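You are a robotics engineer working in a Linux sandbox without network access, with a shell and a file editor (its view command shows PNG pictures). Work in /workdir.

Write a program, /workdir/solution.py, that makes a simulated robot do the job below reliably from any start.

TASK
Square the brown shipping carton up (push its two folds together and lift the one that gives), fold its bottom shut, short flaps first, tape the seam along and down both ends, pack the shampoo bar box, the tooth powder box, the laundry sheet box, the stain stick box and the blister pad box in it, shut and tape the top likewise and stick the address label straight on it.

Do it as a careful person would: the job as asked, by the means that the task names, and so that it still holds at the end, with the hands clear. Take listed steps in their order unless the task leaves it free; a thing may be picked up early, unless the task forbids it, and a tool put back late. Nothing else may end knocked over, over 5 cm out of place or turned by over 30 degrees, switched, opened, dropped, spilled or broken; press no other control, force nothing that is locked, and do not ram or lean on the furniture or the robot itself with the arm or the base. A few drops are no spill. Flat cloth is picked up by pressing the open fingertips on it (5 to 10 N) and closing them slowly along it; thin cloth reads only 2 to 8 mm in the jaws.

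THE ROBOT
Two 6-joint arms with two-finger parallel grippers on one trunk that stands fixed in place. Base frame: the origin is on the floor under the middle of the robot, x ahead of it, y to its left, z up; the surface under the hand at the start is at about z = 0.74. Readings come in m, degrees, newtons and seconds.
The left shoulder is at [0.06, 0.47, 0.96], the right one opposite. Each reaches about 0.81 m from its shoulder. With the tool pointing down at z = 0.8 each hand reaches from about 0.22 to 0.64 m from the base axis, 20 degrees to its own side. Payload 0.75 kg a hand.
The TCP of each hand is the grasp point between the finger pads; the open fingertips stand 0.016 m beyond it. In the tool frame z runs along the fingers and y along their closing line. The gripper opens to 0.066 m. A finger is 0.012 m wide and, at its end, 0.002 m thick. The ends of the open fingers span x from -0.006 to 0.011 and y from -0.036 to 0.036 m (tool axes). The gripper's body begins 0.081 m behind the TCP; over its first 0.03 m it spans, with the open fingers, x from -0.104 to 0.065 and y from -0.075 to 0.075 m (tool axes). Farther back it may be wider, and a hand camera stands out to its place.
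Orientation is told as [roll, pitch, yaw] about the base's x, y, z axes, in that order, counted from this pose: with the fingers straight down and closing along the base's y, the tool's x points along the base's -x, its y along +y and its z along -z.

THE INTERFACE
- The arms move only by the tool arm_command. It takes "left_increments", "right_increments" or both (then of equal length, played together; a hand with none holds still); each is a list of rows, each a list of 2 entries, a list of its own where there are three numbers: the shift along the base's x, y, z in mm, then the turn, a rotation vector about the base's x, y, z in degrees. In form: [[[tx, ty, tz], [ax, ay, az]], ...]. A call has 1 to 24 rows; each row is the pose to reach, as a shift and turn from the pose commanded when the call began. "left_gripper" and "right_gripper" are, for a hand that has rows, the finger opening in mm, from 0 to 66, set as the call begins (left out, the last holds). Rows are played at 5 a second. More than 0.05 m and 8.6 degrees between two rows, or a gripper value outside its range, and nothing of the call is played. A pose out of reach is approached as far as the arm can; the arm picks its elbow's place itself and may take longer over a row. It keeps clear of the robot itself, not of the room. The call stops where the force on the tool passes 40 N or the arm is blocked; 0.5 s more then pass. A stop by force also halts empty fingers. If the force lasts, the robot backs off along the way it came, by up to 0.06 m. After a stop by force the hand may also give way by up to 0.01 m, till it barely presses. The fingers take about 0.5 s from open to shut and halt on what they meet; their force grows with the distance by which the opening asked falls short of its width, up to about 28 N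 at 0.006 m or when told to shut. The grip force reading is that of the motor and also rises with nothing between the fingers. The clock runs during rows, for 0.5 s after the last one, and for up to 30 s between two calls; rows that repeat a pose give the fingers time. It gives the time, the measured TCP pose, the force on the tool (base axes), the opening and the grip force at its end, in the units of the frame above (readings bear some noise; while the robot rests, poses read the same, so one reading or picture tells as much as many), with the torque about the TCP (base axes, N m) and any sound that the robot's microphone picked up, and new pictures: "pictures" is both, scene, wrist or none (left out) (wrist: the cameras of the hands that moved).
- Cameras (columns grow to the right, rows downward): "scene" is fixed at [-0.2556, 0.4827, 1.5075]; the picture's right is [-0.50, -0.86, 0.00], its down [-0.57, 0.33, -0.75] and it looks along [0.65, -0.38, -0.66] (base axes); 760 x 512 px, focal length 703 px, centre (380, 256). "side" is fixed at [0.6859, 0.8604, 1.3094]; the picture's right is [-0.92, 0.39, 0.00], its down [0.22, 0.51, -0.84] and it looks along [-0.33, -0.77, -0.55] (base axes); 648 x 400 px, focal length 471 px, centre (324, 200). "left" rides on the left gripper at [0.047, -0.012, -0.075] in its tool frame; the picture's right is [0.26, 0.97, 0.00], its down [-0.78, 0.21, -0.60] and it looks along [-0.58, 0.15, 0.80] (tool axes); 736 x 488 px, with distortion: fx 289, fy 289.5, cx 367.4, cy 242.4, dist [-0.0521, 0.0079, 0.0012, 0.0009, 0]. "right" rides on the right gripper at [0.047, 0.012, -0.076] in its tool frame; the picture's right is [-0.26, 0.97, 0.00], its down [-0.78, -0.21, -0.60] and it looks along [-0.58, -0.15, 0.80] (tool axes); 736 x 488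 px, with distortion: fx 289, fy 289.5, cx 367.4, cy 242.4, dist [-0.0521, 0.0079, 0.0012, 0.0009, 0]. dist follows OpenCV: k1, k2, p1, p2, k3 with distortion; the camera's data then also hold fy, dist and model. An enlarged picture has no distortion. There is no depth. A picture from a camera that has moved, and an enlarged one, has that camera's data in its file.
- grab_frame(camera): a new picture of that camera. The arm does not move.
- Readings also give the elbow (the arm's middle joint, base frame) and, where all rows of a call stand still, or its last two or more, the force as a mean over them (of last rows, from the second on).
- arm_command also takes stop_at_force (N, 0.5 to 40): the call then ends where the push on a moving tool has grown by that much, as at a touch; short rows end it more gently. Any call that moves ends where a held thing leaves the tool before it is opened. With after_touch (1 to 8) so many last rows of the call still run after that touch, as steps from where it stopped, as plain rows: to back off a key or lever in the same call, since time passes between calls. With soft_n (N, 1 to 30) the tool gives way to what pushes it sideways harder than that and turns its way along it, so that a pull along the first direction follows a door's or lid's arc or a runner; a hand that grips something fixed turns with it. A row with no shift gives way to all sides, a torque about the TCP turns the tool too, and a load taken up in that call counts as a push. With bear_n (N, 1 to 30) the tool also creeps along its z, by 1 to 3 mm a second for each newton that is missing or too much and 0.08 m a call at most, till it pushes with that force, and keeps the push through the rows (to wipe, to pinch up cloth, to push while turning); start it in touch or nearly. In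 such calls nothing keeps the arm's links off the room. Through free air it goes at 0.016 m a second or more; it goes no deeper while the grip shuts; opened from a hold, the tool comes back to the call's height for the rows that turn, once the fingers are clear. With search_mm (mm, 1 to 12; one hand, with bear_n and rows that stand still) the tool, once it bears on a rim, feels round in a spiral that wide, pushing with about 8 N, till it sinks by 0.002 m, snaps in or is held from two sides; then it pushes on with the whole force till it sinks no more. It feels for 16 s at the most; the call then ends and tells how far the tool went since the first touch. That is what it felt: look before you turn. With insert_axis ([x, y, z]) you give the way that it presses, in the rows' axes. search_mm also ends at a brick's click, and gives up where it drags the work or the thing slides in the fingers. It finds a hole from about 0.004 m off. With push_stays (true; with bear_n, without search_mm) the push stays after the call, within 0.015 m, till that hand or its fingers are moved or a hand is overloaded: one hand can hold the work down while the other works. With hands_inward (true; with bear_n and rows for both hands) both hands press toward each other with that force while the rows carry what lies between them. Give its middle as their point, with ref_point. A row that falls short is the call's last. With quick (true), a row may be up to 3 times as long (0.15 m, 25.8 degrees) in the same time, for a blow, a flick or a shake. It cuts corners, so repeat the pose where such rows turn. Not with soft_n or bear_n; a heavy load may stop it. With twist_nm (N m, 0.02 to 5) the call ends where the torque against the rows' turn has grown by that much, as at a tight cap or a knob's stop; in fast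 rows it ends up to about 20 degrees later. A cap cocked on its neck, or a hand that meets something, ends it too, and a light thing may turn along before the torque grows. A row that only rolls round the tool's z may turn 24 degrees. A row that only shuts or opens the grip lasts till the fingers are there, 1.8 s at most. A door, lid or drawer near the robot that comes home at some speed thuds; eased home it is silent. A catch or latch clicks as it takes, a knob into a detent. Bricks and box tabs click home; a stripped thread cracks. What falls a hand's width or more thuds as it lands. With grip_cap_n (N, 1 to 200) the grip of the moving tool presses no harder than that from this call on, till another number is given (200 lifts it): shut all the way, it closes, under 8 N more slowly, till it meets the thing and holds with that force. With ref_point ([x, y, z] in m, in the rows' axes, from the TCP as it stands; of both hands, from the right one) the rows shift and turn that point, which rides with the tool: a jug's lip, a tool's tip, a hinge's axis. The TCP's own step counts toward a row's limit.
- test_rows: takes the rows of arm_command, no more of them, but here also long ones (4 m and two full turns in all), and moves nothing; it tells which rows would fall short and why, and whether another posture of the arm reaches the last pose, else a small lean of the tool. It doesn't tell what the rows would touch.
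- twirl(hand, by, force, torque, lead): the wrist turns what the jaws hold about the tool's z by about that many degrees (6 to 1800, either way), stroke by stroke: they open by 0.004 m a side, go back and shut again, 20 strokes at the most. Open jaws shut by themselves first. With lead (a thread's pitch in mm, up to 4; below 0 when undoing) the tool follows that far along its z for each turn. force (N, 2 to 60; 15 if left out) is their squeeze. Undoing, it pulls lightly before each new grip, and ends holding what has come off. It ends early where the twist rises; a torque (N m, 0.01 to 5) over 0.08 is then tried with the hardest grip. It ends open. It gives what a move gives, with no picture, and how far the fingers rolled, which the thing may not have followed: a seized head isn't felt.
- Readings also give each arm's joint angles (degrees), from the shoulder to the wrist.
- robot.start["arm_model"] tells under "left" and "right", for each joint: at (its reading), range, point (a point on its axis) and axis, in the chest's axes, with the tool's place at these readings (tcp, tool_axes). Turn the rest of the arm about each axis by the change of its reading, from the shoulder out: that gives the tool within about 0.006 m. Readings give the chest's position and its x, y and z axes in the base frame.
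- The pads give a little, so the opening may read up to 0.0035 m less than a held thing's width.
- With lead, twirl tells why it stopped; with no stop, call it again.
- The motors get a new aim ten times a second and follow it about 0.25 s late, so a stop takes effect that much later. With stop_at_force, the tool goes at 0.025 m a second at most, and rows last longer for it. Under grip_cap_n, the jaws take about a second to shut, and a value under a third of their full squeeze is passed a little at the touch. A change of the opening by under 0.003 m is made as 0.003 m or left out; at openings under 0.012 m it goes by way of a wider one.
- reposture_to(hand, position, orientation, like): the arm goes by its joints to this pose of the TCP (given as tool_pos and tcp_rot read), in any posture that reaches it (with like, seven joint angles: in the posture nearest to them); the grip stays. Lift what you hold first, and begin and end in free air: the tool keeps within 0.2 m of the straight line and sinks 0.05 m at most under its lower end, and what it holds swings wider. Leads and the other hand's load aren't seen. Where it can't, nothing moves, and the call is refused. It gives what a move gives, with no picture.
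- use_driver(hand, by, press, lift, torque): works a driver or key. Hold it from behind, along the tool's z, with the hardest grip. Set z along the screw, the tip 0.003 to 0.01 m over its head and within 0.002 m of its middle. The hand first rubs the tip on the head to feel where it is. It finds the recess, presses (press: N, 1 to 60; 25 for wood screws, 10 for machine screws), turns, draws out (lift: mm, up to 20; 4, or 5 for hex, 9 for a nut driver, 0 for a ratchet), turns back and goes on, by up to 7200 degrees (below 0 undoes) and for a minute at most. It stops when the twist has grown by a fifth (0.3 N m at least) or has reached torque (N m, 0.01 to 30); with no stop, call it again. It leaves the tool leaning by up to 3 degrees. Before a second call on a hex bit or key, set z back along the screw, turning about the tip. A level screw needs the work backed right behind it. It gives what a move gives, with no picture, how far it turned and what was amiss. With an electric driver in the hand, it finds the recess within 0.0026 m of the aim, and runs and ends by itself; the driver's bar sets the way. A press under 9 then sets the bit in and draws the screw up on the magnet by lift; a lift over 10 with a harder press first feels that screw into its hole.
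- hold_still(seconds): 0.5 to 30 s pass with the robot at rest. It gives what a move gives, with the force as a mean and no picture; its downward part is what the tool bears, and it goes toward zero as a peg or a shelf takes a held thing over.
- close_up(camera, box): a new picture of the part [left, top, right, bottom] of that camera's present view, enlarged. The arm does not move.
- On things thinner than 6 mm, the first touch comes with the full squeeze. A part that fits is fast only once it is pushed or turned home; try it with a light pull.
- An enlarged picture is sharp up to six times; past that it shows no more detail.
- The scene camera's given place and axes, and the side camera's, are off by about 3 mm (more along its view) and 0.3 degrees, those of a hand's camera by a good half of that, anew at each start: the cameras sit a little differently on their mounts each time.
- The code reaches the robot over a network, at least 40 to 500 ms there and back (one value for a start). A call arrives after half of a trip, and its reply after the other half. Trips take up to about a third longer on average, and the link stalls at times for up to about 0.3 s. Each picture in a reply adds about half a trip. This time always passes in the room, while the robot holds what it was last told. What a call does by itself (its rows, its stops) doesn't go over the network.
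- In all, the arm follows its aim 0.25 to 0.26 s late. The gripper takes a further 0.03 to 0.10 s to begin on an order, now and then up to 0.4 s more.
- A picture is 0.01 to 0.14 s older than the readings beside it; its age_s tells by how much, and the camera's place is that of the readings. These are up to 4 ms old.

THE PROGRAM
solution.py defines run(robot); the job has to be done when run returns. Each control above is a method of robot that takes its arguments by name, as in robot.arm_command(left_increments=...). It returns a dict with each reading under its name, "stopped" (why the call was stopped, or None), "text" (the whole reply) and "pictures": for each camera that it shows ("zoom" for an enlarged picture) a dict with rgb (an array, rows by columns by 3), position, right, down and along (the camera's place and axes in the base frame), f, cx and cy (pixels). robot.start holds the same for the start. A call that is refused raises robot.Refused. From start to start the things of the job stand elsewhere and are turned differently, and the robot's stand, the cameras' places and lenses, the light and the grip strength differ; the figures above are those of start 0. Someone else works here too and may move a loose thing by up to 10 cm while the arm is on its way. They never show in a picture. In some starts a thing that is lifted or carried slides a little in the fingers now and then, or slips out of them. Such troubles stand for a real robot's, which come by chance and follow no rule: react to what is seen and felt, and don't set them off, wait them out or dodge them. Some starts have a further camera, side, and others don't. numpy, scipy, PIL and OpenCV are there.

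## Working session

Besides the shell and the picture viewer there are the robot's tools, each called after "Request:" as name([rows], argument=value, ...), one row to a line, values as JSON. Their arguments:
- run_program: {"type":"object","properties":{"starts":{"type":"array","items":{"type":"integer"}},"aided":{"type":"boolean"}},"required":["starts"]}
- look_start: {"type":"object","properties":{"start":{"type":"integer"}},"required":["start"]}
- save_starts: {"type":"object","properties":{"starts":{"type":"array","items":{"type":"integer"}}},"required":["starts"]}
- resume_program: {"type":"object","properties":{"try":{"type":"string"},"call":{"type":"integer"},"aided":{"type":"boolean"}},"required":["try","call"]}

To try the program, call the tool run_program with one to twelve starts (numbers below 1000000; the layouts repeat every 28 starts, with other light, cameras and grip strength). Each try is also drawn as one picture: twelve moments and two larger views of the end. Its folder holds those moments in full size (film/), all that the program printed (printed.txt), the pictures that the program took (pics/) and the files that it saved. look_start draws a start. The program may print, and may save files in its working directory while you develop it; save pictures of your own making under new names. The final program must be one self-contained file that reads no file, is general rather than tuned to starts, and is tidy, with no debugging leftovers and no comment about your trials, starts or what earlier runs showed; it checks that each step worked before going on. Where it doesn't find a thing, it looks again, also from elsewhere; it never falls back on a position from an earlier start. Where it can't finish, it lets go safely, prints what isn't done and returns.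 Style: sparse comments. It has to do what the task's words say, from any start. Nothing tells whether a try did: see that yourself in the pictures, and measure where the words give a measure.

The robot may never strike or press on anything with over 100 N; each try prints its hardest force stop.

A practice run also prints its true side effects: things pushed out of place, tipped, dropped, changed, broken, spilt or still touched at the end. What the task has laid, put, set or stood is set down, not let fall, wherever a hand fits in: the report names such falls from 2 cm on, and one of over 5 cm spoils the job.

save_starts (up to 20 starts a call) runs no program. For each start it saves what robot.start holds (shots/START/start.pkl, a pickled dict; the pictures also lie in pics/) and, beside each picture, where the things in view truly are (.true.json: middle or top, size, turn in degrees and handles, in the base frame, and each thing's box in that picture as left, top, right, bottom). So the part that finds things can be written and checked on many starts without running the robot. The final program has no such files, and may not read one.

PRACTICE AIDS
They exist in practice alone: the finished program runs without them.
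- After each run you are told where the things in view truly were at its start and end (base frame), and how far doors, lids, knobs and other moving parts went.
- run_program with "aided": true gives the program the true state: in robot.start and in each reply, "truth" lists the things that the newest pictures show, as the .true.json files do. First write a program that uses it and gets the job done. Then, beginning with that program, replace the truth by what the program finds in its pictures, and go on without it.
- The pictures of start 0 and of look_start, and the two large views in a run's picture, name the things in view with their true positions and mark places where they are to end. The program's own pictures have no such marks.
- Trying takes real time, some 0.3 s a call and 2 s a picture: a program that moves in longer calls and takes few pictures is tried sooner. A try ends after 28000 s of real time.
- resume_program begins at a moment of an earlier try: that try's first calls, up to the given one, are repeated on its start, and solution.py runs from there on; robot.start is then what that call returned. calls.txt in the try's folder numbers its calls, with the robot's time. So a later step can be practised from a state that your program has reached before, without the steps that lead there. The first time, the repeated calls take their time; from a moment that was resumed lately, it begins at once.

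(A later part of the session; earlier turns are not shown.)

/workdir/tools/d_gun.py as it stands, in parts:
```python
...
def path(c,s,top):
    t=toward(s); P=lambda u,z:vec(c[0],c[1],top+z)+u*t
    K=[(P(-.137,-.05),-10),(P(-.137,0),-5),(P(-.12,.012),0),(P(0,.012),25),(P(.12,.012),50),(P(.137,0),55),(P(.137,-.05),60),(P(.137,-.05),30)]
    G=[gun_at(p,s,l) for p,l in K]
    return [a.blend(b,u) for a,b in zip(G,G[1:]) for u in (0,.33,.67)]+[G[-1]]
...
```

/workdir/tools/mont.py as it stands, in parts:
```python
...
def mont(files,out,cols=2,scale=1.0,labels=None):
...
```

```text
truly, parts that move: brown shipping carton front bottom flap turns from 90 (shut) to 0 (open) degrees: 0 at the start, -1.5 to 90.3 on the way, 90 at the end; brown shipping carton left bottom flap turns from 90 (shut) to 0 (open) degrees: 0 at the start, 0 to 108.8 on the way, 89.7 at the end; brown shipping carton back bottom flap turns from 90 (shut) to 0 (open) degrees: 0 at the start, -8.6 to 90.3 on the way, 90 at the end; brown shipping carton left wall turns from 90 (shut) to 0 (open) degrees: 2 at the start, 2 to 135 on the way, 92 at the end; brown shipping carton back wall turns from 90 (shut) to 0 (open) degrees: 178 at the start, 45 to 178 on the way, 88 at the end; brown shipping carton left top flap turns from 90 (shut) to 0 (open) degrees: 0 at the start, 0 to 107.2 on the way, 90 at the end; brown shipping carton front top flap turns from 90 (shut) to 0 (open) degrees: 0 at the start, -0.8 to 90.3 on the way, 90.2 at the end; brown shipping carton back top flap turns from 90 (shut) to 0 (open) degrees: 0 at the start, -1.6 to 90.3 on the way, 90.2 at the end

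start 491573: the program ran to its end; ended at 1172 s after 731 calls; force stops 0; side effects: none; picture: runs/088_start491573/film.png
truly, at the start (base frame, m): brown shipping carton middle [0.361, 0.037, 0.742], turned -93.0 degrees; shampoo bar box middle [0.392, 0.432, 0.757], turned -22.0 degrees; brown shipping carton inside top [0.316, 0.04, 0.828], turned -93.0 degrees; tooth powder box middle [0.272, 0.453, 0.758], turned 14.0 degrees; laundry sheet box middle [0.365, 0.311, 0.755], turned 123.0 degrees; stain stick box middle [0.636, 0.083, 0.756], turned 31.0 degrees; blister pad box middle [0.552, 0.203, 0.753], turned -8.0 degrees; address label middle [0.627, -0.489, 0.815], turned -102.0 degrees; brown shipping carton back wall middle [0.351, -0.132, 0.752], turned to 178.0 degrees (shut 90.0, open 0.0); brown shipping carton back bottom flap middle [0.257, -0.127, 0.752], turned to 0.0 degrees (shut 90.0, open 0.0); brown shipping carton back top flap middle [0.444, -0.138, 0.752], turned to 0.0 degrees (shut 90.0, open 0.0); brown shipping carton left wall middle [0.363, 0.072, 0.749], turned to 2.0 degrees (shut 90.0, open 0.0); brown shipping carton front bottom flap middle [0.267, 0.043, 0.742], turned to 0.0 degrees (shut 90.0, open 0.0); brown shipping carton front top flap middle [0.454, 0.032, 0.742], turned to 0.0 degrees (shut 90.0, open 0.0); brown shipping carton left bottom flap middle [0.273, 0.077, 0.749], turned to 0.0 degrees (shut 90.0, open 0.0); brown shipping carton left top flap middle [0.452, 0.067, 0.749], turned to 0.0 degrees (shut 90.0, open 0.0)
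truly, at the end (base frame, m): brown shipping carton middle [0.472, 0.03, 0.792], turned -83.0 degrees; laundry sheet box middle [0.381, 0.016, 0.795], turned 119.0 degrees; address label middle [0.346, 0.022, 0.845], turned 6.0 degrees; red tape gun middle [0.408, -0.327, 0.769], turned 10.0 degrees; brown shipping carton left top flap middle [0.375, 0.1, 0.839], turned to 90.0 degrees (shut 90.0, open 0.0); brown shipping carton left wall middle [0.372, 0.143, 0.792], turned to 91.8 degrees (shut 90.0, open 0.0); brown shipping carton right top flap middle [0.396, -0.056, 0.839], turned to 90.0 degrees (shut 90.0, open 0.0); brown shipping carton right wall middle [0.4, -0.099, 0.792], turned to 91.8 degrees (shut 90.0, open 0.0); brown shipping carton back top flap middle [0.342, 0.02, 0.843], turned to 90.2 degrees (shut 90.0, open 0.0); brown shipping carton front top flap middle [0.429, 0.025, 0.843], turned to 90.2 degrees (shut 90.0, open 0.0); brown shipping carton back wall middle [0.299, 0.015, 0.792], turned to 88.2 degrees (shut 90.0, open 0.0); brown shipping carton back bottom flap middle [0.342, 0.02, 0.742], turned to 90.0 degrees (shut 90.0, open 0.0); brown shipping carton front bottom flap middle [0.429, 0.025, 0.742], turned to 90.0 degrees (shut 90.0, open 0.0)
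truly, parts that move: brown shipping carton back wall turns from 90 (shut) to 0 (open) degrees: 178 at the start, 45 to 178 on the way, 88.2 at the end; brown shipping carton back bottom flap turns from 90 (shut) to 0 (open) degrees: 0 at the start, -9.8 to 90.3 on the way, 90 at the end; brown shipping carton back top flap turns from 90 (shut) to 0 (open) degrees: 0 at the start, -1.6 to 90.3 on the way, 90.2 at the end; brown shipping carton left wall turns from 90 (shut) to 0 (open) degrees: 2 at the start, 2 to 92 on the way, 91.8 at the end; brown shipping carton front bottom flap turns from 90 (shut) to 0 (open) degrees: 0 at the start, -3.2 to 90.3 on the way, 90 at the end; brown shipping carton front top flap turns from 90 (shut) to 0 (open) degrees: 0 at the start, -1.4 to 90.3 on the way, 90.2 at the end; brown shipping carton left bottom flap turns from 90 (shut) to 0 (open) degrees: 0 at the start, 0 to 110.4 on the way, 89.7 at the end; brown shipping carton left top flap turns from 90 (shut) to 0 (open) degrees: 0 at the start, 0 to 107.7 on the way, 90 at the end

start 209472: the program ran to its end; ended at 1057 s after 693 calls; force stops 0; side effects: none; picture: runs/088_start209472/film.png
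truly, at the start (base frame, m): brown shipping carton middle [0.453, 0.055, 0.742], turned -90.0 degrees; shampoo bar box middle [0.347, 0.211, 0.757], turned -172.0 degrees; brown shipping carton inside top [0.408, 0.055, 0.828], turned -90.0 degrees; tooth powder box middle [0.343, 0.333, 0.758], turned 2.0 degrees; laundry sheet box middle [0.433, 0.348, 0.755], turned -107.0 degrees; stain stick box middle [0.536, 0.237, 0.756], turned 175.0 degrees; blister pad box middle [0.659, 0.205, 0.753], turned -173.0 degrees; address label middle [0.563, -0.48, 0.815], turned -90.0 degrees; brown shipping carton back bottom flap middle [0.359, -0.115, 0.752], turned to 0.0 degrees (shut 90.0, open 0.0); brown shipping carton front bottom flap middle [0.359, 0.055, 0.742], turned to 0.0 degrees (shut 90.0, open 0.0); brown shipping carton left bottom flap middle [0.363, 0.09, 0.749], turned to 0.0 degrees (shut 90.0, open 0.0); brown shipping carton back wall middle [0.453, -0.115, 0.752], turned to 178.0 degrees (shut 90.0, open 0.0); brown shipping carton left wall middle [0.453, 0.09, 0.749], turned to 2.0 degrees (shut 90.0, open 0.0); brown shipping carton back top flap middle [0.547, -0.115, 0.752], turned to 0.0 degrees (shut 90.0, open 0.0); brown shipping carton front top flap middle [0.547, 0.055, 0.742], turned to 0.0 degrees (shut 90.0, open 0.0); brown shipping carton left top flap middle [0.543, 0.09, 0.749], turned to 0.0 degrees (shut 90.0, open 0.0)
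truly, at the end (base frame, m): brown shipping carton middle [0.462, 0.033, 0.792], turned -83.0 degrees; tooth powder box middle [0.408, 0.088, 0.765], turned 96.0 degrees; laundry sheet box middle [0.369, 0.018, 0.795], turned -60.0 degrees; address label middle [0.334, 0.022, 0.845], turned 7.0 degrees; brown shipping carton left top flap middle [0.366, 0.101, 0.839], turned to 89.9 degrees (shut 90.0, open 0.0); brown shipping carton right top flap middle [0.384, -0.055, 0.839], turned to 89.9 degrees (shut 90.0, open 0.0); brown shipping carton left wall middle [0.361, 0.144, 0.792], turned to 89.8 degrees (shut 90.0, open 0.0); brown shipping carton right wall middle [0.389, -0.098, 0.792], turned to 89.8 degrees (shut 90.0, open 0.0); red tape gun middle [0.465, -0.343, 0.769], turned 9.0 degrees; brown shipping carton back top flap middle [0.332, 0.018, 0.843], turned to 90.2 degrees (shut 90.0, open 0.0); brown shipping carton front top flap middle [0.419, 0.028, 0.843], turned to 90.2 degrees (shut 90.0, open 0.0); brown shipping carton back wall middle [0.289, 0.013, 0.792], turned to 90.2 degrees (shut 90.0, open 0.0); brown shipping carton back bottom flap middle [0.332, 0.018, 0.742], turned to 90.0 degrees (shut 90.0, open 0.0); brown shipping carton front bottom flap middle [0.419, 0.028, 0.742], turned to 90.0 degrees (shut 90.0, open 0.0); label feeder middle [0.589, -0.48, 0.777], turned -90.0 degrees
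truly, parts that move: brown shipping carton back bottom flap turns from 90 (shut) to 0 (open) degrees: 0 at the start, -7.5 to 90.3 on the way, 90 at the end; brown shipping carton front bottom flap turns from 90 (shut) to 0 (open) degrees: 0 at the start, -1.6 to 90.3 on the way, 90 at the end; brown shipping carton left bottom flap turns from 90 (shut) to 0 (open) degrees: 0 at the start, 0 to 106.9 on the way, 89.7 at the end; brown shipping carton back wall turns from 90 (shut) to 0 (open) degrees: 178 at the start, 45 to 178 on the way, 90.2 at the end; brown shipping carton left wall turns from 90 (shut) to 0 (open) degrees: 2 at the start, 2 to 135 on the way, 89.8 at the end; brown shipping carton back top flap turns from 90 (shut) to 0 (open) degrees: 0 at the start, -1.2 to 90.3 on the way, 90.2 at the end; brown shipping carton front top flap turns from 90 (shut) to 0 (open) degrees: 0 at the start, -0.2 to 90.3 on the way, 90.2 at the end; brown shipping carton left top flap turns from 90 (shut) to 0 (open) degrees: 0 at the start, 0 to 107.7 on the way, 89.9 at the end

start 462892: the program ran to its end; ended at 1139 s after 736 calls; force stops 0; side effects: none; picture: runs/088_start462892/film.png
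truly, at the start (base frame, m): brown shipping carton middle [0.403, 0.055, 0.742], turned -90.0 degrees; shampoo bar box middle [0.269, 0.313, 0.757], turned 33.0 degrees; brown shipping carton inside top [0.358, 0.055, 0.828], turned -90.0 degrees; tooth powder box middle [0.503, 0.239, 0.758], turned 34.0 degrees; laundry sheet box middle [0.577, 0.371, 0.755], turned -22.0 degrees; stain stick box middle [0.44, 0.406, 0.756], turned 2.0 degrees; blister pad box middle [0.603, -0.06, 0.753], turned 166.0 degrees; address label middle [0.513, -0.48, 0.815], turned -90.0 degrees; brown shipping carton left bottom flap middle [0.313, 0.09, 0.749], turned to 0.0 degrees (shut 90.0, open 0.0); brown shipping carton left wall middle [0.403, 0.09, 0.749], turned to 2.0 degrees (shut 90.0, open 0.0); label feeder middle [0.539, -0.48, 0.777], turned -90.0 degrees; brown shipping carton front bottom flap middle [0.309, 0.055, 0.742], turned to 0.0 degrees (shut 90.0, open 0.0); brown shipping carton left top flap middle [0.493, 0.09, 0.749], turned to 0.0 degrees (shut 90.0, open 0.0); brown shipping carton front top flap middle [0.497, 0.055, 0.742], turned to 0.0 degrees (shut 90.0, open 0.0); red tape gun middle [0.417, -0.341, 0.769], turned 10.0 degrees
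truly, at the end (base frame, m): brown shipping carton middle [0.458, 0.019, 0.792], turned -88.0 degrees; shampoo bar box middle [0.335, 0.074, 0.764], turned -86.0 degrees; laundry sheet box middle [0.365, 0.018, 0.795], turned 115.0 degrees; address label middle [0.331, 0.019, 0.845], turned 2.0 degrees; brown shipping carton left top flap middle [0.367, 0.098, 0.839], turned to 90.0 degrees (shut 90.0, open 0.0); brown shipping carton left wall middle [0.367, 0.141, 0.792], turned to 92.0 degrees (shut 90.0, open 0.0); brown shipping carton right top flap middle [0.376, -0.059, 0.839], turned to 90.0 degrees (shut 90.0, open 0.0); brown shipping carton right wall middle [0.376, -0.103, 0.792], turned to 92.0 degrees (shut 90.0, open 0.0); red tape gun middle [0.415, -0.342, 0.769], turned 9.0 degrees; brown shipping carton back top flap middle [0.328, 0.021, 0.843], turned to 90.2 degrees (shut 90.0, open 0.0); brown shipping carton front top flap middle [0.415, 0.018, 0.843], turned to 90.2 degrees (shut 90.0, open 0.0); brown shipping carton back wall middle [0.285, 0.019, 0.792], turned to 88.0 degrees (shut 90.0, open 0.0); label feeder middle [0.539, -0.48, 0.777], turned -90.0 degrees
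truly, parts that move: brown shipping carton left bottom flap turns from 90 (shut) to 0 (open) degrees: 0 at the start, 0 to 106.9 on the way, 89.7 at the end; brown shipping carton left wall turns from 90 (shut) to 0 (open) degrees: 2 at the start, 2 to 135 on the way, 92 at the end; brown shipping carton front bottom flap turns from 90 (shut) to 0 (open) degrees: 0 at the start, -2 to 90.3 on the way, 90 at the end; brown shipping carton left top flap turns from 90 (shut) to 0 (open) degrees: 0 at the start, 0 to 107.4 on the way, 90 at the end; brown shipping carton front top flap turns from 90 (shut) to 0 (open) degrees: 0 at the start, 0 to 90.3 on the way, 90.2 at the end; brown shipping carton back bottom flap turns from 90 (shut) to 0 (open) degrees: 0 at the start, -8.1 to 90.3 on the way, 90 at the end; brown shipping carton back wall turns from 90 (shut) to 0 (open) degrees: 178 at the start, 45 to 178 on the way, 88 at the end; brown shipping carton back top flap turns from 90 (shut) to 0 (open) degrees: 0 at the start, -0.6 to 90.3 on the way, 90.2 at the end

start 594065: the program ran to its end; ended at 1381 s after 774 calls; force stops 0; side effects: none; picture: runs/088_start594065/film.png
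truly, at the start (base frame, m): brown shipping carton middle [0.293, 0.069, 0.742], turned -90.0 degrees; shampoo bar box middle [0.388, 0.483, 0.757], turned 154.0 degrees; brown shipping carton inside top [0.249, 0.069, 0.828], turned -90.0 degrees; tooth powder box middle [0.26, 0.483, 0.758], turned -83.0 degrees; laundry sheet box middle [0.318, 0.314, 0.755], turned -169.0 degrees; stain stick box middle [0.58, 0.354, 0.756], turned -153.0 degrees; blister pad box middle [0.564, 0.072, 0.753], turned -122.0 degrees; address label middle [0.527, -0.458, 0.815], turned -69.0 degrees; brown shipping carton back wall middle [0.292, -0.101, 0.752], turned to 178.0 degrees (shut 90.0, open 0.0); brown shipping carton back bottom flap middle [0.198, -0.1, 0.752], turned to 0.0 degrees (shut 90.0, open 0.0); brown shipping carton back top flap middle [0.386, -0.102, 0.752], turned to 0.0 degrees (shut 90.0, open 0.0); brown shipping carton left wall middle [0.293, 0.104, 0.749], turned to 2.0 degrees (shut 90.0, open 0.0); brown shipping carton front bottom flap middle [0.199, 0.07, 0.742], turned to 0.0 degrees (shut 90.0, open 0.0); brown shipping carton front top flap middle [0.387, 0.068, 0.742], turned to 0.0 degrees (shut 90.0, open 0.0); brown shipping carton left bottom flap middle [0.203, 0.105, 0.749], turned to 0.0 degrees (shut 90.0, open 0.0); brown shipping carton left top flap middle [0.383, 0.103, 0.749], turned to 0.0 degrees (shut 90.0, open 0.0)
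truly, at the end (base frame, m): brown shipping carton middle [0.46, 0.056, 0.792], turned -89.0 degrees; laundry sheet box middle [0.366, 0.05, 0.795], turned 113.0 degrees; address label middle [0.332, 0.056, 0.845], turned 0.0 degrees; red tape gun middle [0.369, -0.3, 0.769], turned -3.0 degrees; brown shipping carton right top flap middle [0.374, -0.024, 0.839], turned to 89.9 degrees (shut 90.0, open 0.0); brown shipping carton left top flap middle [0.372, 0.133, 0.839], turned to 89.9 degrees (shut 90.0, open 0.0); brown shipping carton right wall middle [0.375, -0.067, 0.792], turned to 90.0 degrees (shut 90.0, open 0.0); brown shipping carton left wall middle [0.371, 0.176, 0.792], turned to 90.0 degrees (shut 90.0, open 0.0); brown shipping carton back top flap middle [0.329, 0.054, 0.843], turned to 90.2 degrees (shut 90.0, open 0.0); brown shipping carton front top flap middle [0.417, 0.055, 0.843], turned to 90.2 degrees (shut 90.0, open 0.0); brown shipping carton back wall middle [0.286, 0.053, 0.792], turned to 90.0 degrees (shut 90.0, open 0.0); brown shipping carton back bottom flap middle [0.329, 0.054, 0.742], turned to 90.0 degrees (shut 90.0, open 0.0); label feeder middle [0.551, -0.449, 0.777], turned -69.0 degrees; brown shipping carton front bottom flap middle [0.417, 0.055, 0.742], turned to 90.0 degrees (shut 90.0, open 0.0)
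truly, parts that move: brown shipping carton back wall turns from 90 (shut) to 0 (open) degrees: 178 at the start, 45 to 178 on the way, 90 at the end; brown shipping carton back bottom flap turns from 90 (shut) to 0 (open) degrees: 0 at the start, -10.5 to 90.3 on the way, 90 at the end; brown shipping carton back top flap turns from 90 (shut) to 0 (open) degrees: 0 at the start, -1.4 to 90.3 on the way, 90.2 at the end; brown shipping carton left wall turns from 90 (shut) to 0 (open) degrees: 2 at the start, 2 to 135 on the way, 90 at the end; brown shipping carton front bottom flap turns from 90 (shut) to 0 (open) degrees: 0 at the start, -2.1 to 90.3 on the way, 90 at the end; brown shipping carton front top flap turns from 90 (shut) to 0 (open) degrees: 0 at the start, -0.7 to 90.3 on the way, 90.2 at the end; brown shipping carton left bottom flap turns from 90 (shut) to 0 (open) degrees: 0 at the start, 0 to 109.2 on the way, 89.7 at the end; brown shipping carton left top flap turns from 90 (shut) to 0 (open) degrees: 0 at the start, 0 to 104.9 on the way, 89.9 at the end

start 469785: the program ran to its end; ended at 1020 s after 690 calls; force stops 0; side effects: none; picture: runs/088_start469785/film.png
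truly, at the start (base frame, m): brown shipping carton middle [0.322, -0.007, 0.742], turned -84.0 degrees; shampoo bar box middle [0.305, 0.198, 0.757], turned 100.0 degrees; brown shipping carton inside top [0.278, -0.011, 0.828], turned -84.0 degrees; tooth powder box middle [0.362, 0.366, 0.758], turned 18.0 degrees; laundry sheet box middle [0.509, 0.338, 0.755], turned 149.0 degrees; stain stick box middle [0.244, 0.333, 0.756], turned -129.0 degrees; blister pad box middle [0.556, 0.142, 0.753], turned -24.0 degrees; address label middle [0.599, -0.459, 0.815], turned -121.0 degrees; brown shipping carton left wall middle [0.319, 0.028, 0.749], turned to 2.0 degrees (shut 90.0, open 0.0); brown shipping carton back wall middle [0.339, -0.176, 0.752], turned to 178.0 degrees (shut 90.0, open 0.0); brown shipping carton front top flap middle [0.416, 0.003, 0.742], turned to 0.0 degrees (shut 90.0, open 0.0); brown shipping carton left top flap middle [0.408, 0.037, 0.749], turned to 0.0 degrees (shut 90.0, open 0.0); brown shipping carton back top flap middle [0.433, -0.167, 0.752], turned to 0.0 degrees (shut 90.0, open 0.0); brown shipping carton front bottom flap middle [0.229, -0.016, 0.742], turned to 0.0 degrees (shut 90.0, open 0.0); brown shipping carton left bottom flap middle [0.229, 0.019, 0.749], turned to 0.0 degrees (shut 90.0, open 0.0); brown shipping carton back bottom flap middle [0.246, -0.185, 0.752], turned to 0.0 degrees (shut 90.0, open 0.0)
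truly, at the end (base frame, m): brown shipping carton middle [0.471, 0.022, 0.792], turned -89.0 degrees; tooth powder box middle [0.423, 0.084, 0.765], turned 91.0 degrees; laundry sheet box middle [0.373, 0.018, 0.795], turned -66.0 degrees; address label middle [0.341, 0.025, 0.845], turned 1.0 degrees; brown shipping carton right top flap middle [0.385, -0.058, 0.839], turned to 90.0 degrees (shut 90.0, open 0.0); brown shipping carton right wall middle [0.385, -0.101, 0.792], turned to 90.0 degrees (shut 90.0, open 0.0); brown shipping carton left top flap middle [0.383, 0.099, 0.839], turned to 90.0 degrees (shut 90.0, open 0.0); brown shipping carton left wall middle [0.382, 0.143, 0.792], turned to 90.0 degrees (shut 90.0, open 0.0); red tape gun middle [0.343, -0.409, 0.769], turned 18.0 degrees; brown shipping carton back top flap middle [0.34, 0.02, 0.843], turned to 90.2 degrees (shut 90.0, open 0.0); brown shipping carton front top flap middle [0.427, 0.021, 0.843], turned to 90.2 degrees (shut 90.0, open 0.0); brown shipping carton left bottom flap middle [0.383, 0.099, 0.745], turned to 89.7 degrees (shut 90.0, open 0.0); brown shipping carton back wall middle [0.297, 0.02, 0.792], turned to 90.0 degrees (shut 90.0, open 0.0); brown shipping carton back bottom flap middle [0.34, 0.02, 0.742], turned to 90.0 degrees (shut 90.0, open 0.0); brown shipping carton front bottom flap middle [0.427, 0.021, 0.742], turned to 90.0 degrees (shut 90.0, open 0.0); label feeder middle [0.621, -0.473, 0.777], turned -121.0 degrees
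truly, parts that move: brown shipping carton left wall turns from 90 (shut) to 0 (open) degrees: 2 at the start, 2 to 135 on the way, 90 at the end; brown shipping carton back wall turns from 90 (shut) to 0 (open) degrees: 178 at the start, 45 to 178 on the way, 90 at the end; brown shipping carton front top flap turns from 90 (shut) to 0 (open) degrees: 0 at the start, 0 to 90.3 on the way, 90.2 at the end; brown shipping carton left top flap turns from 90 (shut) to 0 (open) degrees: 0 at the start, 0 to 107.9 on the way, 90 at the end; brown shipping carton back top flap turns from 90 (shut) to 0 (open) degrees: 0 at the start, -0.6 to 90.3 on the way, 90.2 at the end; brown shipping carton front bottom flap turns from 90 (shut) to 0 (open) degrees: 0 at the start, -1.8 to 90.3 on the way, 90 at the end; brown shipping carton left bottom flap turns from 90 (shut) to 0 (open) degrees: 0 at the start, 0 to 104.6 on the way, 89.7 at the end; brown shipping carton back bottom flap turns from 90 (shut) to 0 (open) degrees: 0 at the start, -9.2 to 90.3 on the way, 90 at the end

start 813687: the program ran to its end; ended at 1124 s after 708 calls; force stops 0; side effects: none; picture: runs/088_start813687/film.png
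truly, at the start (base frame, m): brown shipping carton middle [0.324, 0.037, 0.742], turned 10.0 degrees; shampoo bar box middle [0.353, 0.503, 0.757], turned -129.0 degrees; brown shipping carton inside top [0.332, -0.007, 0.828], turned 10.0 degrees; tooth powder box middle [0.271, 0.274, 0.758], turned 21.0 degrees; laundry sheet box middle [0.389, 0.354, 0.755], turned -87.0 degrees; stain stick box middle [0.465, 0.292, 0.756], turned -97.0 degrees; blister pad box middle [0.508, 0.456, 0.753], turned 89.0 degrees; address label middle [0.439, -0.463, 0.815], turned -128.0 degrees; brown shipping carton left bottom flap middle [0.306, -0.058, 0.749], turned to 0.0 degrees (shut 90.0, open 0.0); brown shipping carton front bottom flap middle [0.341, -0.056, 0.742], turned to 0.0 degrees (shut 90.0, open 0.0); brown shipping carton left wall middle [0.29, 0.03, 0.749], turned to 2.0 degrees (shut 90.0, open 0.0); brown shipping carton back bottom flap middle [0.508, -0.025, 0.752], turned to 0.0 degrees (shut 90.0, open 0.0); brown shipping carton back wall middle [0.491, 0.067, 0.752], turned to 178.0 degrees (shut 90.0, open 0.0); brown shipping carton left top flap middle [0.274, 0.119, 0.749], turned to 0.0 degrees (shut 90.0, open 0.0); brown shipping carton front top flap middle [0.308, 0.129, 0.742], turned to 0.0 degrees (shut 90.0, open 0.0); brown shipping carton back top flap middle [0.475, 0.159, 0.752], turned to 0.0 degrees (shut 90.0, open 0.0)
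truly, at the end (base frame, m): brown shipping carton middle [0.468, 0.021, 0.792], turned -89.0 degrees; laundry sheet box middle [0.371, 0.019, 0.795], turned -67.0 degrees; address label middle [0.339, 0.022, 0.845], turned 2.0 degrees; brown shipping carton right top flap middle [0.383, -0.059, 0.839], turned to 90.0 degrees (shut 90.0, open 0.0); brown shipping carton left top flap middle [0.379, 0.098, 0.839], turned to 90.0 degrees (shut 90.0, open 0.0); brown shipping carton right wall middle [0.383, -0.102, 0.792], turned to 90.2 degrees (shut 90.0, open 0.0); red tape gun middle [0.431, -0.295, 0.769], turned 1.0 degrees; brown shipping carton left wall middle [0.378, 0.141, 0.792], turned to 90.2 degrees (shut 90.0, open 0.0); brown shipping carton back top flap middle [0.337, 0.019, 0.843], turned to 90.2 degrees (shut 90.0, open 0.0); brown shipping carton front top flap middle [0.424, 0.02, 0.843], turned to 90.2 degrees (shut 90.0, open 0.0); label feeder middle [0.46, -0.479, 0.777], turned -128.0 degrees; brown shipping carton back wall middle [0.294, 0.018, 0.792], turned to 89.8 degrees (shut 90.0, open 0.0); brown shipping carton back bottom flap middle [0.337, 0.019, 0.742], turned to 90.0 degrees (shut 90.0, open 0.0); brown shipping carton front bottom flap middle [0.424, 0.02, 0.742], turned to 90.0 degrees (shut 90.0, open 0.0)
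truly, parts that move: brown shipping carton left bottom flap turns from 90 (shut) to 0 (open) degrees: 0 at the start, 0 to 104.5 on the way, 89.7 at the end; brown shipping carton front bottom flap turns from 90 (shut) to 0 (open) degrees: 0 at the start, -1.8 to 90.3 on the way, 90 at the end; brown shipping carton left wall turns from 90 (shut) to 0 (open) degrees: 2 at the start, 2 to 135 on the way, 90.2 at the end; brown shipping carton back bottom flap turns from 90 (shut) to 0 (open) degrees: 0 at the start, -8.1 to 90.3 on the way, 90 at the end; brown shipping carton back wall turns from 90 (shut) to 0 (open) degrees: 178 at the start, 45 to 178 on the way, 89.8 at the end; brown shipping carton left top flap turns from 90 (shut) to 0 (open) degrees: 0 at the start, 0 to 107.5 on the way, 90 at the end; brown shipping carton front top flap turns from 90 (shut) to 0 (open) degrees: 0 at the start, -0.2 to 90.3 on the way, 90.2 at the end; brown shipping carton back top flap turns from 90 (shut) to 0 (open) degrees: 0 at the start, -1.2 to 90.3 on the way, 90.2 at the end

start 852255: the program ran to its end; ended at 1153 s after 754 calls; force stops 0; side effects: none; picture: runs/088_start852255/film.png
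truly, at the start (base frame, m): brown shipping carton middle [0.497, 0.195, 0.742], turned -87.0 degrees; shampoo bar box middle [0.444, 0.383, 0.757], turned -67.0 degrees; brown shipping carton inside top [0.453, 0.193, 0.828], turned -87.0 degrees; tooth powder box middle [0.46, 0.588, 0.758], turned -41.0 degrees; laundry sheet box middle [0.705, 0.459, 0.755], turned 101.0 degrees; stain stick box middle [0.706, 0.176, 0.756], turned -135.0 degrees; blister pad box middle [0.592, 0.396, 0.753], turned -60.0 degrees; address label middle [0.536, -0.395, 0.815], turned -77.0 degrees; brown shipping carton back bottom flap middle [0.412, 0.021, 0.752], turned to 0.0 degrees (shut 90.0, open 0.0); brown shipping carton right bottom flap middle [0.418, -0.014, 0.745], turned to -0.0 degrees (shut 90.0, open 0.0); brown shipping carton front bottom flap middle [0.404, 0.19, 0.742], turned to 0.0 degrees (shut 90.0, open 0.0); brown shipping carton back wall middle [0.506, 0.025, 0.752], turned to 178.0 degrees (shut 90.0, open 0.0); brown shipping carton left bottom flap middle [0.406, 0.226, 0.749], turned to 0.0 degrees (shut 90.0, open 0.0); brown shipping carton left wall middle [0.496, 0.23, 0.749], turned to 2.0 degrees (shut 90.0, open 0.0); brown shipping carton back top flap middle [0.6, 0.03, 0.752], turned to 0.0 degrees (shut 90.0, open 0.0); brown shipping carton front top flap middle [0.591, 0.2, 0.742], turned to 0.0 degrees (shut 90.0, open 0.0)
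truly, at the end (base frame, m): brown shipping carton middle [0.499, 0.027, 0.792], turned -92.0 degrees; shampoo bar box middle [0.377, 0.096, 0.764], turned -94.0 degrees; laundry sheet box middle [0.406, 0.031, 0.795], turned -71.0 degrees; address label middle [0.372, 0.036, 0.845], turned -2.0 degrees; brown shipping carton right top flap middle [0.409, -0.048, 0.839], turned to 89.9 degrees (shut 90.0, open 0.0); brown shipping carton right wall middle [0.407, -0.091, 0.792], turned to 90.2 degrees (shut 90.0, open 0.0); brown shipping carton left top flap middle [0.415, 0.109, 0.839], turned to 89.9 degrees (shut 90.0, open 0.0); brown shipping carton left wall middle [0.416, 0.152, 0.792], turned to 90.2 degrees (shut 90.0, open 0.0); brown shipping carton back top flap middle [0.368, 0.032, 0.843], turned to 90.2 degrees (shut 90.0, open 0.0); brown shipping carton front top flap middle [0.455, 0.028, 0.843], turned to 90.2 degrees (shut 90.0, open 0.0); label feeder middle [0.562, -0.389, 0.777], turned -77.0 degrees; brown shipping carton back wall middle [0.325, 0.034, 0.792], turned to 89.8 degrees (shut 90.0, open 0.0); brown shipping carton back bottom flap middle [0.368, 0.032, 0.742], turned to 90.0 degrees (shut 90.0, open 0.0); red tape gun middle [0.648, -0.166, 0.769], turned 13.0 degrees
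truly, parts that move: brown shipping carton back bottom flap turns from 90 (shut) to 0 (open) degrees: 0 at the start, -10.2 to 90.3 on the way, 90 at the end; brown shipping carton right bottom flap turns from 90 (shut) to 0 (open) degrees: -0 at the start, -0.6 to 105.8 on the way, 89.7 at the end; brown shipping carton front bottom flap turns from 90 (shut) to 0 (open) degrees: 0 at the start, -1.8 to 90.3 on the way, 90 at the end; brown shipping carton back wall turns from 90 (shut) to 0 (open) degrees: 178 at the start, 45 to 178 on the way, 89.8 at the end; brown shipping carton left bottom flap turns from 90 (shut) to 0 (open) degrees: 0 at the start, 0 to 107.1 on the way, 89.7 at the end; brown shipping carton left wall turns from 90 (shut) to 0 (open) degrees: 2 at the start, 2 to 92.3 on the way, 90.2 at the end; brown shipping carton back top flap turns from 90 (shut) to 0 (open) degrees: 0 at the start, -0.2 to 90.3 on the way, 90.2 at the end; brown shipping carton front top flap turns from 90 (shut) to 0 (open) degrees: 0 at the start, -0.6 to 90.3 on the way, 90.2 at the end

start 546936: the program ran to its end; ended at 1271 s after 752 calls; force stops 0; side effects: none; picture: runs/088_start546936/film.png
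truly, at the start (base frame, m): brown shipping carton middle [0.463, 0.098, 0.742], turned -92.0 degrees; shampoo bar box middle [0.571, 0.346, 0.757], turned -37.0 degrees; brown shipping carton inside top [0.418, 0.1, 0.828], turned -92.0 degrees; tooth powder box middle [0.416, 0.4, 0.758], turned -170.0 degrees; laundry sheet box middle [0.71, 0.352, 0.755], turned 110.0 degrees; stain stick box middle [0.655, 0.18, 0.756], turned 49.0 degrees; blister pad box middle [0.606, 0.454, 0.753], turned -45.0 degrees; address label middle [0.613, -0.43, 0.815], turned -90.0 degrees; brown shipping carton back bottom flap middle [0.362, -0.068, 0.752], turned to 0.0 degrees (shut 90.0, open 0.0); brown shipping carton front bottom flap middle [0.369, 0.102, 0.742], turned to 0.0 degrees (shut 90.0, open 0.0); brown shipping carton back wall middle [0.456, -0.072, 0.752], turned to 178.0 degrees (shut 90.0, open 0.0); brown shipping carton left bottom flap middle [0.375, 0.137, 0.749], turned to 0.0 degrees (shut 90.0, open 0.0); brown shipping carton left wall middle [0.464, 0.133, 0.749], turned to 2.0 degrees (shut 90.0, open 0.0); brown shipping carton back top flap middle [0.55, -0.076, 0.752], turned to 0.0 degrees (shut 90.0, open 0.0); brown shipping carton front top flap middle [0.557, 0.094, 0.742], turned to 0.0 degrees (shut 90.0, open 0.0); brown shipping carton left top flap middle [0.554, 0.129, 0.749], turned to 0.0 degrees (shut 90.0, open 0.0)
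truly, at the end (base frame, m): brown shipping carton middle [0.464, 0.035, 0.792], turned -91.0 degrees; laundry sheet box middle [0.364, 0.059, 0.795], turned -69.0 degrees; address label middle [0.338, 0.042, 0.845], turned -1.0 degrees; brown shipping carton right top flap middle [0.376, -0.041, 0.839], turned to 89.9 degrees (shut 90.0, open 0.0); brown shipping carton right wall middle [0.374, -0.084, 0.792], turned to 89.9 degrees (shut 90.0, open 0.0); brown shipping carton left top flap middle [0.379, 0.116, 0.839], turned to 89.9 degrees (shut 90.0, open 0.0); brown shipping carton left wall middle [0.38, 0.159, 0.792], turned to 89.9 degrees (shut 90.0, open 0.0); brown shipping carton back top flap middle [0.334, 0.038, 0.843], turned to 90.2 degrees (shut 90.0, open 0.0); red tape gun middle [0.518, -0.294, 0.769], turned 9.0 degrees; brown shipping carton front top flap middle [0.421, 0.036, 0.843], turned to 90.2 degrees (shut 90.0, open 0.0); brown shipping carton back wall middle [0.291, 0.039, 0.792], turned to 90.1 degrees (shut 90.0, open 0.0); brown shipping carton back bottom flap middle [0.334, 0.038, 0.742], turned to 90.0 degrees (shut 90.0, open 0.0); brown shipping carton front bottom flap middle [0.421, 0.036, 0.742], turned to 90.0 degrees (shut 90.0, open 0.0); label feeder middle [0.639, -0.43, 0.777], turned -90.0 degrees
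truly, parts that move: brown shipping carton back bottom flap turns from 90 (shut) to 0 (open) degrees: 0 at the start, -9.8 to 90.3 on the way, 90 at the end; brown shipping carton front bottom flap turns from 90 (shut) to 0 (open) degrees: 0 at the start, -2.5 to 90.3 on the way, 90 at the end; brown shipping carton back wall turns from 90 (shut) to 0 (open) degrees: 178 at the start, 45 to 178 on the way, 90.1 at the end; brown shipping carton left bottom flap turns from 90 (shut) to 0 (open) degrees: 0 at the start, 0 to 105.8 on the way, 89.7 at the end; brown shipping carton left wall turns from 90 (shut) to 0 (open) degrees: 2 at the start, 2 to 135 on the way, 89.9 at the end; brown shipping carton back top flap turns from 90 (shut) to 0 (open) degrees: 0 at the start, -0.8 to 90.3 on the way, 90.2 at the end; brown shipping carton front top flap turns from 90 (shut) to 0 (open) degrees: 0 at the start, -0.1 to 90.3 on the way, 90.2 at the end; brown shipping carton left top flap turns from 90 (shut) to 0 (open) degrees: 0 at the start, 0 to 107.8 on the way, 89.9 at the end

start 470780: the program ran to its end; ended at 1064 s after 684 calls; force stops 0; side effects: none; picture: runs/088_start470780/film.png
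truly, at the start (base frame, m): brown shipping carton middle [0.388, 0.211, 0.742], turned -78.0 degrees; shampoo bar box middle [0.255, 0.381, 0.757], turned -15.0 degrees; brown shipping carton inside top [0.344, 0.201, 0.828], turned -78.0 degrees; tooth powder box middle [0.357, 0.591, 0.758], turned 81.0 degrees; laundry sheet box middle [0.485, 0.535, 0.755], turned 62.0 degrees; stain stick box middle [0.367, 0.469, 0.756], turned 58.0 degrees; blister pad box middle [0.599, 0.231, 0.753], turned 137.0 degrees; address label middle [0.472, -0.349, 0.815], turned -79.0 degrees; brown shipping carton back bottom flap middle [0.331, 0.025, 0.752], turned to 0.0 degrees (shut 90.0, open 0.0); brown shipping carton back wall middle [0.423, 0.044, 0.752], turned to 178.0 degrees (shut 90.0, open 0.0); brown shipping carton front bottom flap middle [0.296, 0.191, 0.742], turned to 0.0 degrees (shut 90.0, open 0.0); brown shipping carton left bottom flap middle [0.292, 0.226, 0.749], turned to 0.0 degrees (shut 90.0, open 0.0); brown shipping carton back top flap middle [0.515, 0.064, 0.752], turned to 0.0 degrees (shut 90.0, open 0.0); brown shipping carton left wall middle [0.38, 0.245, 0.749], turned to 2.0 degrees (shut 90.0, open 0.0); brown shipping carton front top flap middle [0.48, 0.23, 0.742], turned to 0.0 degrees (shut 90.0, open 0.0); brown shipping carton left top flap middle [0.468, 0.264, 0.749], turned to 0.0 degrees (shut 90.0, open 0.0)
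truly, at the end (base frame, m): brown shipping carton middle [0.464, 0.017, 0.792], turned -87.0 degrees; laundry sheet box middle [0.37, 0.018, 0.795], turned 115.0 degrees; address label middle [0.334, 0.017, 0.845], turned 3.0 degrees; brown shipping carton right top flap middle [0.382, -0.062, 0.839], turned to 89.9 degrees (shut 90.0, open 0.0); brown shipping carton left top flap middle [0.372, 0.095, 0.839], turned to 89.9 degrees (shut 90.0, open 0.0); brown shipping carton right wall middle [0.382, -0.105, 0.792], turned to 92.0 degrees (shut 90.0, open 0.0); brown shipping carton left wall middle [0.372, 0.138, 0.792], turned to 92.0 degrees (shut 90.0, open 0.0); label feeder middle [0.498, -0.344, 0.777], turned -79.0 degrees; brown shipping carton back top flap middle [0.333, 0.018, 0.843], turned to 90.2 degrees (shut 90.0, open 0.0); red tape gun middle [0.506, -0.196, 0.769], turned 2.0 degrees; brown shipping carton left bottom flap middle [0.372, 0.095, 0.745], turned to 89.7 degrees (shut 90.0, open 0.0); brown shipping carton front top flap middle [0.421, 0.015, 0.843], turned to 90.2 degrees (shut 90.0, open 0.0); brown shipping carton back wall middle [0.29, 0.016, 0.792], turned to 88.0 degrees (shut 90.0, open 0.0); brown shipping carton back bottom flap middle [0.333, 0.018, 0.742], turned to 90.0 degrees (shut 90.0, open 0.0)
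truly, parts that move: brown shipping carton back bottom flap turns from 90 (shut) to 0 (open) degrees: 0 at the start, -7.6 to 90.3 on the way, 90 at the end; brown shipping carton back wall turns from 90 (shut) to 0 (open) degrees: 178 at the start, 45 to 178 on the way, 88 at the end; brown shipping carton front bottom flap turns from 90 (shut) to 0 (open) degrees: 0 at the start, -1.5 to 90.3 on the way, 90 at the end; brown shipping carton left bottom flap turns from 90 (shut) to 0 (open) degrees: 0 at the start, 0 to 106.3 on the way, 89.7 at the end; brown shipping carton back top flap turns from 90 (shut) to 0 (open) degrees: 0 at the start, 0 to 90.3 on the way, 90.2 at the end; brown shipping carton left wall turns from 90 (shut) to 0 (open) degrees: 2 at the start, 2 to 135 on the way, 92 at the end; brown shipping carton front top flap turns from 90 (shut) to 0 (open) degrees: 0 at the start, -0.5 to 90.3 on the way, 90.2 at the end; brown shipping carton left top flap turns from 90 (shut) to 0 (open) degrees: 0 at the start, 0 to 107.7 on the way, 89.9 at the end
```

```bash
cd /workdir; cmp solution.py old/solution_088.py && echo same; wc -c runs/088*/printed.txt | tail -13; d=runs/088_start572910; ls $d $d/film; head -5 $d/calls.txt; ls $d/pics | wc -l; cat tools/mont.py; cat tools/strip.py | cut -c1-200
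```

```text
same
0 runs/088_start209472/printed.txt
0 runs/088_start462892/printed.txt
0 runs/088_start469785/printed.txt
0 runs/088_start470780/printed.txt
0 runs/088_start491573/printed.txt
0 runs/088_start546936/printed.txt
0 runs/088_start572910/printed.txt
0 runs/088_start594065/printed.txt
0 runs/088_start813687/printed.txt
0 runs/088_start81922/printed.txt
0 runs/088_start850061/printed.txt
0 runs/088_start852255/printed.txt
0 total
runs/088_start572910:
calls.txt
film
film.png
pics
printed.txt
solution.py

runs/088_start572910/film:
00_0s.png
01_42s.png
02_104s.png
03_163s.png
04_261s.png
05_408s.png
06_621s.png
07_716s.png
08_829s.png
09_996s.png
10_1226s.png
11_1436s.png
1 0.3 s grab_frame
2 1.1 s grab_frame
3 2.2 s grab_frame
4 3.2 s grab_frame
5 6.5 s arm_command
454
import sys,cv2,numpy as np
def mont(files,out,cols=2,scale=1.0,labels=None):
    ims=[cv2.imread(f) if isinstance(f,str) else f for f in files]
    ims=[cv2.resize(i,None,fx=scale,fy=scale,interpolation=cv2.INTER_AREA if scale<1 else cv2.INTER_CUBIC) for i in ims]
    h=max(i.shape[0] for i in ims);w=max(i.shape[1] for i in ims)
    rows=(len(ims)+cols-1)//cols
    M=np.zeros((rows*h,cols*w,3),np.uint8)
    for k,i in enumerate(ims):
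        r,c=divmod(k,cols);M[r*h:r*h+i.shape[0],c*w:c*w+i.shape[1]]=i
        lab=labels[k] if labels else (files[k].split('/')[-1] if isinstance(files[k],str) else str(k))
        cv2.putText(M,lab,(c*w+4,r*h+14),0,0.45,(0,0,255),1)
    cv2.imwrite(out,M)
if __name__=='__main__':
    mont(sys.argv[4:],sys.argv[1],int(sys.argv[2]),float(sys.argv[3]))
"""strip.py RUN STEPS [STARTS]: the unfolded seam after the steps"""
import sys; A=sys.argv[1:]
__name__='x'; exec(open('/workdir/tools/cases.py').read())
def unfold(views,C,each=False):
    ys=np.arange(-0.05,0.05,0.001); W=LONG/2+CARD
    faces=[(grid([-W],np.arange(-TOP,TOP,0.001),ys)[:,[0,2,1]],-X),(grid(np.arange(-W,W,0.001),ys,[TOP]),Z),(grid([W],np.arange(TOP,-TOP,-0.001),ys)[:,[0,2,1]],X)]
    out=[]
    for pts,n in faces:
        P_=(C.pose@pts).reshape(-1,len(ys),3); mid=P_.mean((0,1)); n=C.pose.R@n
        def worth(v):
            d=v.pose.p-mid; return (unit(d)@n)*v.f[0]/norm(d)*np.mean(v.kinds_at(P_)<DARK)**2
        v=max(views,key=worth); out.append(v.sample(v.rgb,v.project(P_))); out.append(np.full((2,len(ys),3),255,np.uint8))
    return np.vstack(out).transpose(1,0,2)[...,::-1].copy()
if __name__=='x':
    rows=[]; steps=list(map(int,A[1].split(',')))
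    for s in (A[2:] or ['*']):
        last={}
        for c in cases([(int(A[0]),s)],'find_carton'):
            if c['step'] in steps: last[c['tag'].split('#')[0],c['step']]=c
        for (tag,step),c in last.items():
            V=c['views'](); C=find_carton(V,*c['a'],**c['k']) or c['want']
            im=unfold(V,C); cv2.putText(im,'%s s%d'%(tag[4:],step),(2,12),0,0.45,(255,255,255),1)
            for k in range(-6,7): cv2.line(im,(111+123+20*k,96),(111+123+20*k,100),(255,255,255))
            for k in range(1,6):
                for x in (109-20*k,360+20*k): cv2.line(im,(x,96),(x,100),(255,255,255))
            rows.append(np.pad(im,((0,3),(0,6),(0,0))))
    tile(rows,len(steps) if len(steps)<4 else 4)
```

View /workdir/runs/088_start572910/film.png

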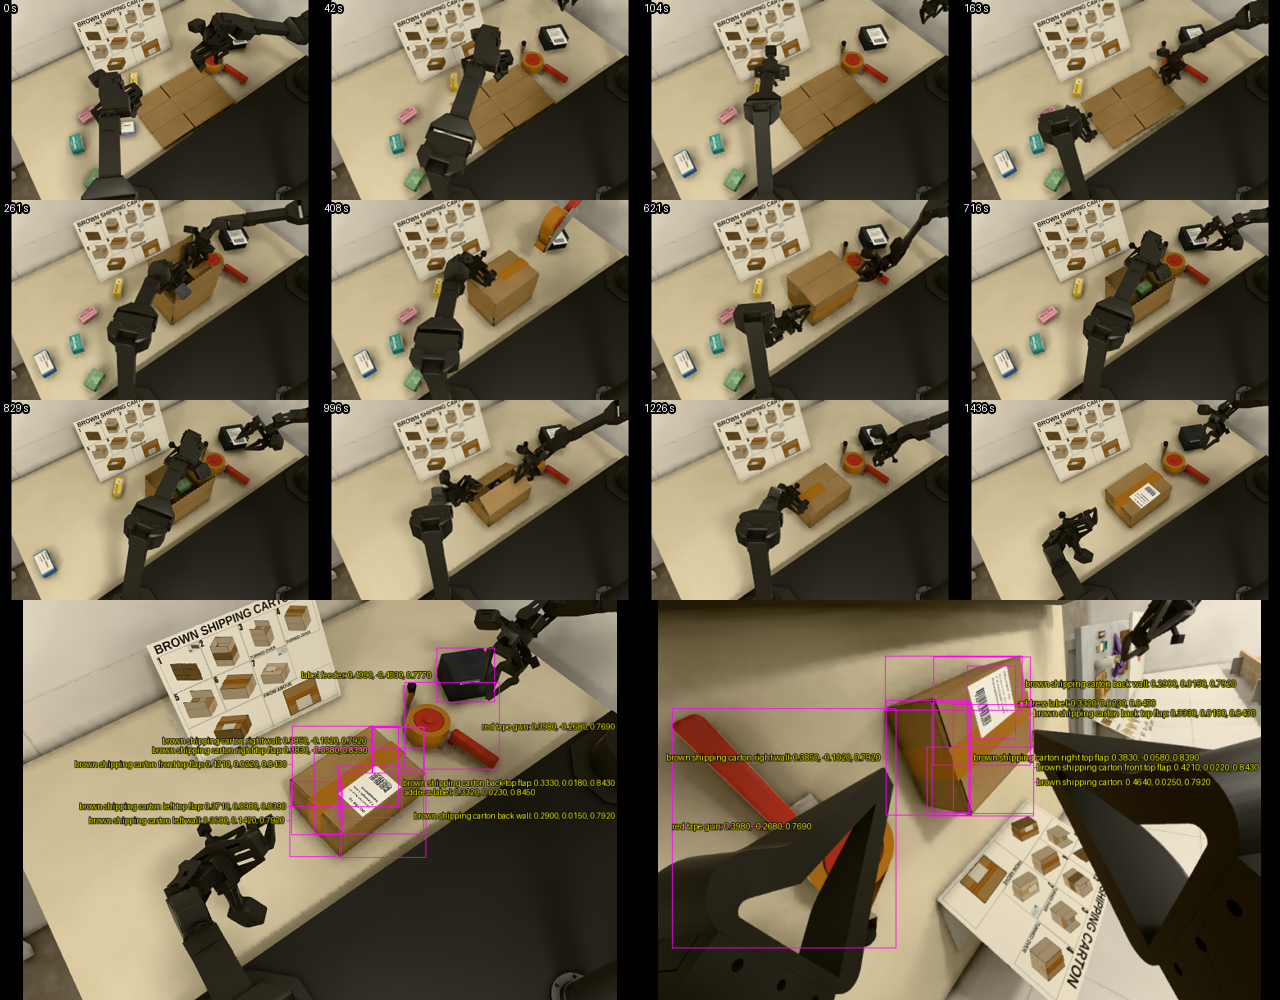

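```bash
cd /workdir && ls runs | grep 088 && ls runs/088_start572910 runs/088_start572910/film && cat tools/mont.py && cmp solution.py old/solution_088.py && echo same
```

```text
088_start209472
088_start462892
088_start469785
088_start470780
088_start491573
088_start546936
088_start572910
088_start594065
088_start813687
088_start81922
088_start850061
088_start852255
runs/088_start572910:
calls.txt
film
film.png
pics
printed.txt
solution.py

runs/088_start572910/film:
00_0s.png
01_42s.png
02_104s.png
03_163s.png
04_261s.png
05_408s.png
06_621s.png
07_716s.png
08_829s.png
09_996s.png
10_1226s.png
11_1436s.png
import sys,cv2,numpy as np
def mont(files,out,cols=2,scale=1.0,labels=None):
    ims=[cv2.imread(f) if isinstance(f,str) else f for f in files]
    ims=[cv2.resize(i,None,fx=scale,fy=scale,interpolation=cv2.INTER_AREA if scale<1 else cv2.INTER_CUBIC) for i in ims]
    h=max(i.shape[0] for i in ims);w=max(i.shape[1] for i in ims)
    rows=(len(ims)+cols-1)//cols
    M=np.zeros((rows*h,cols*w,3),np.uint8)
    for k,i in enumerate(ims):
        r,c=divmod(k,cols);M[r*h:r*h+i.shape[0],c*w:c*w+i.shape[1]]=i
        lab=labels[k] if labels else (files[k].split('/')[-1] if isinstance(files[k],str) else str(k))
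        cv2.putText(M,lab,(c*w+4,r*h+14),0,0.45,(0,0,255),1)
    cv2.imwrite(out,M)
if __name__=='__main__':
    mont(sys.argv[4:],sys.argv[1],int(sys.argv[2]),float(sys.argv[3]))
same
```

```bash
cd /workdir && python - <<'E'
import sys,glob,cv2
sys.path.insert(0,'tools')
from mont import mont
S=[572910,850061,81922,491573,209472,462892,594065,469785,813687,852255,546936,470780]
im=cv2.imread(glob.glob('runs/088_start572910/film/11_*')[0]);print(im.shape, cv2.imread('runs/088_start572910/film.png').shape)
for k in range(2):
    ss=S[6*k:6*k+6]
    mont([glob.glob(f'runs/088_start{s}/film/11_*')[0] for s in ss],f'view/end{k}.png',2,1.0,[str(s) for s in ss])
E
```

```text
(400, 640, 3) (1000, 1280, 3)
```

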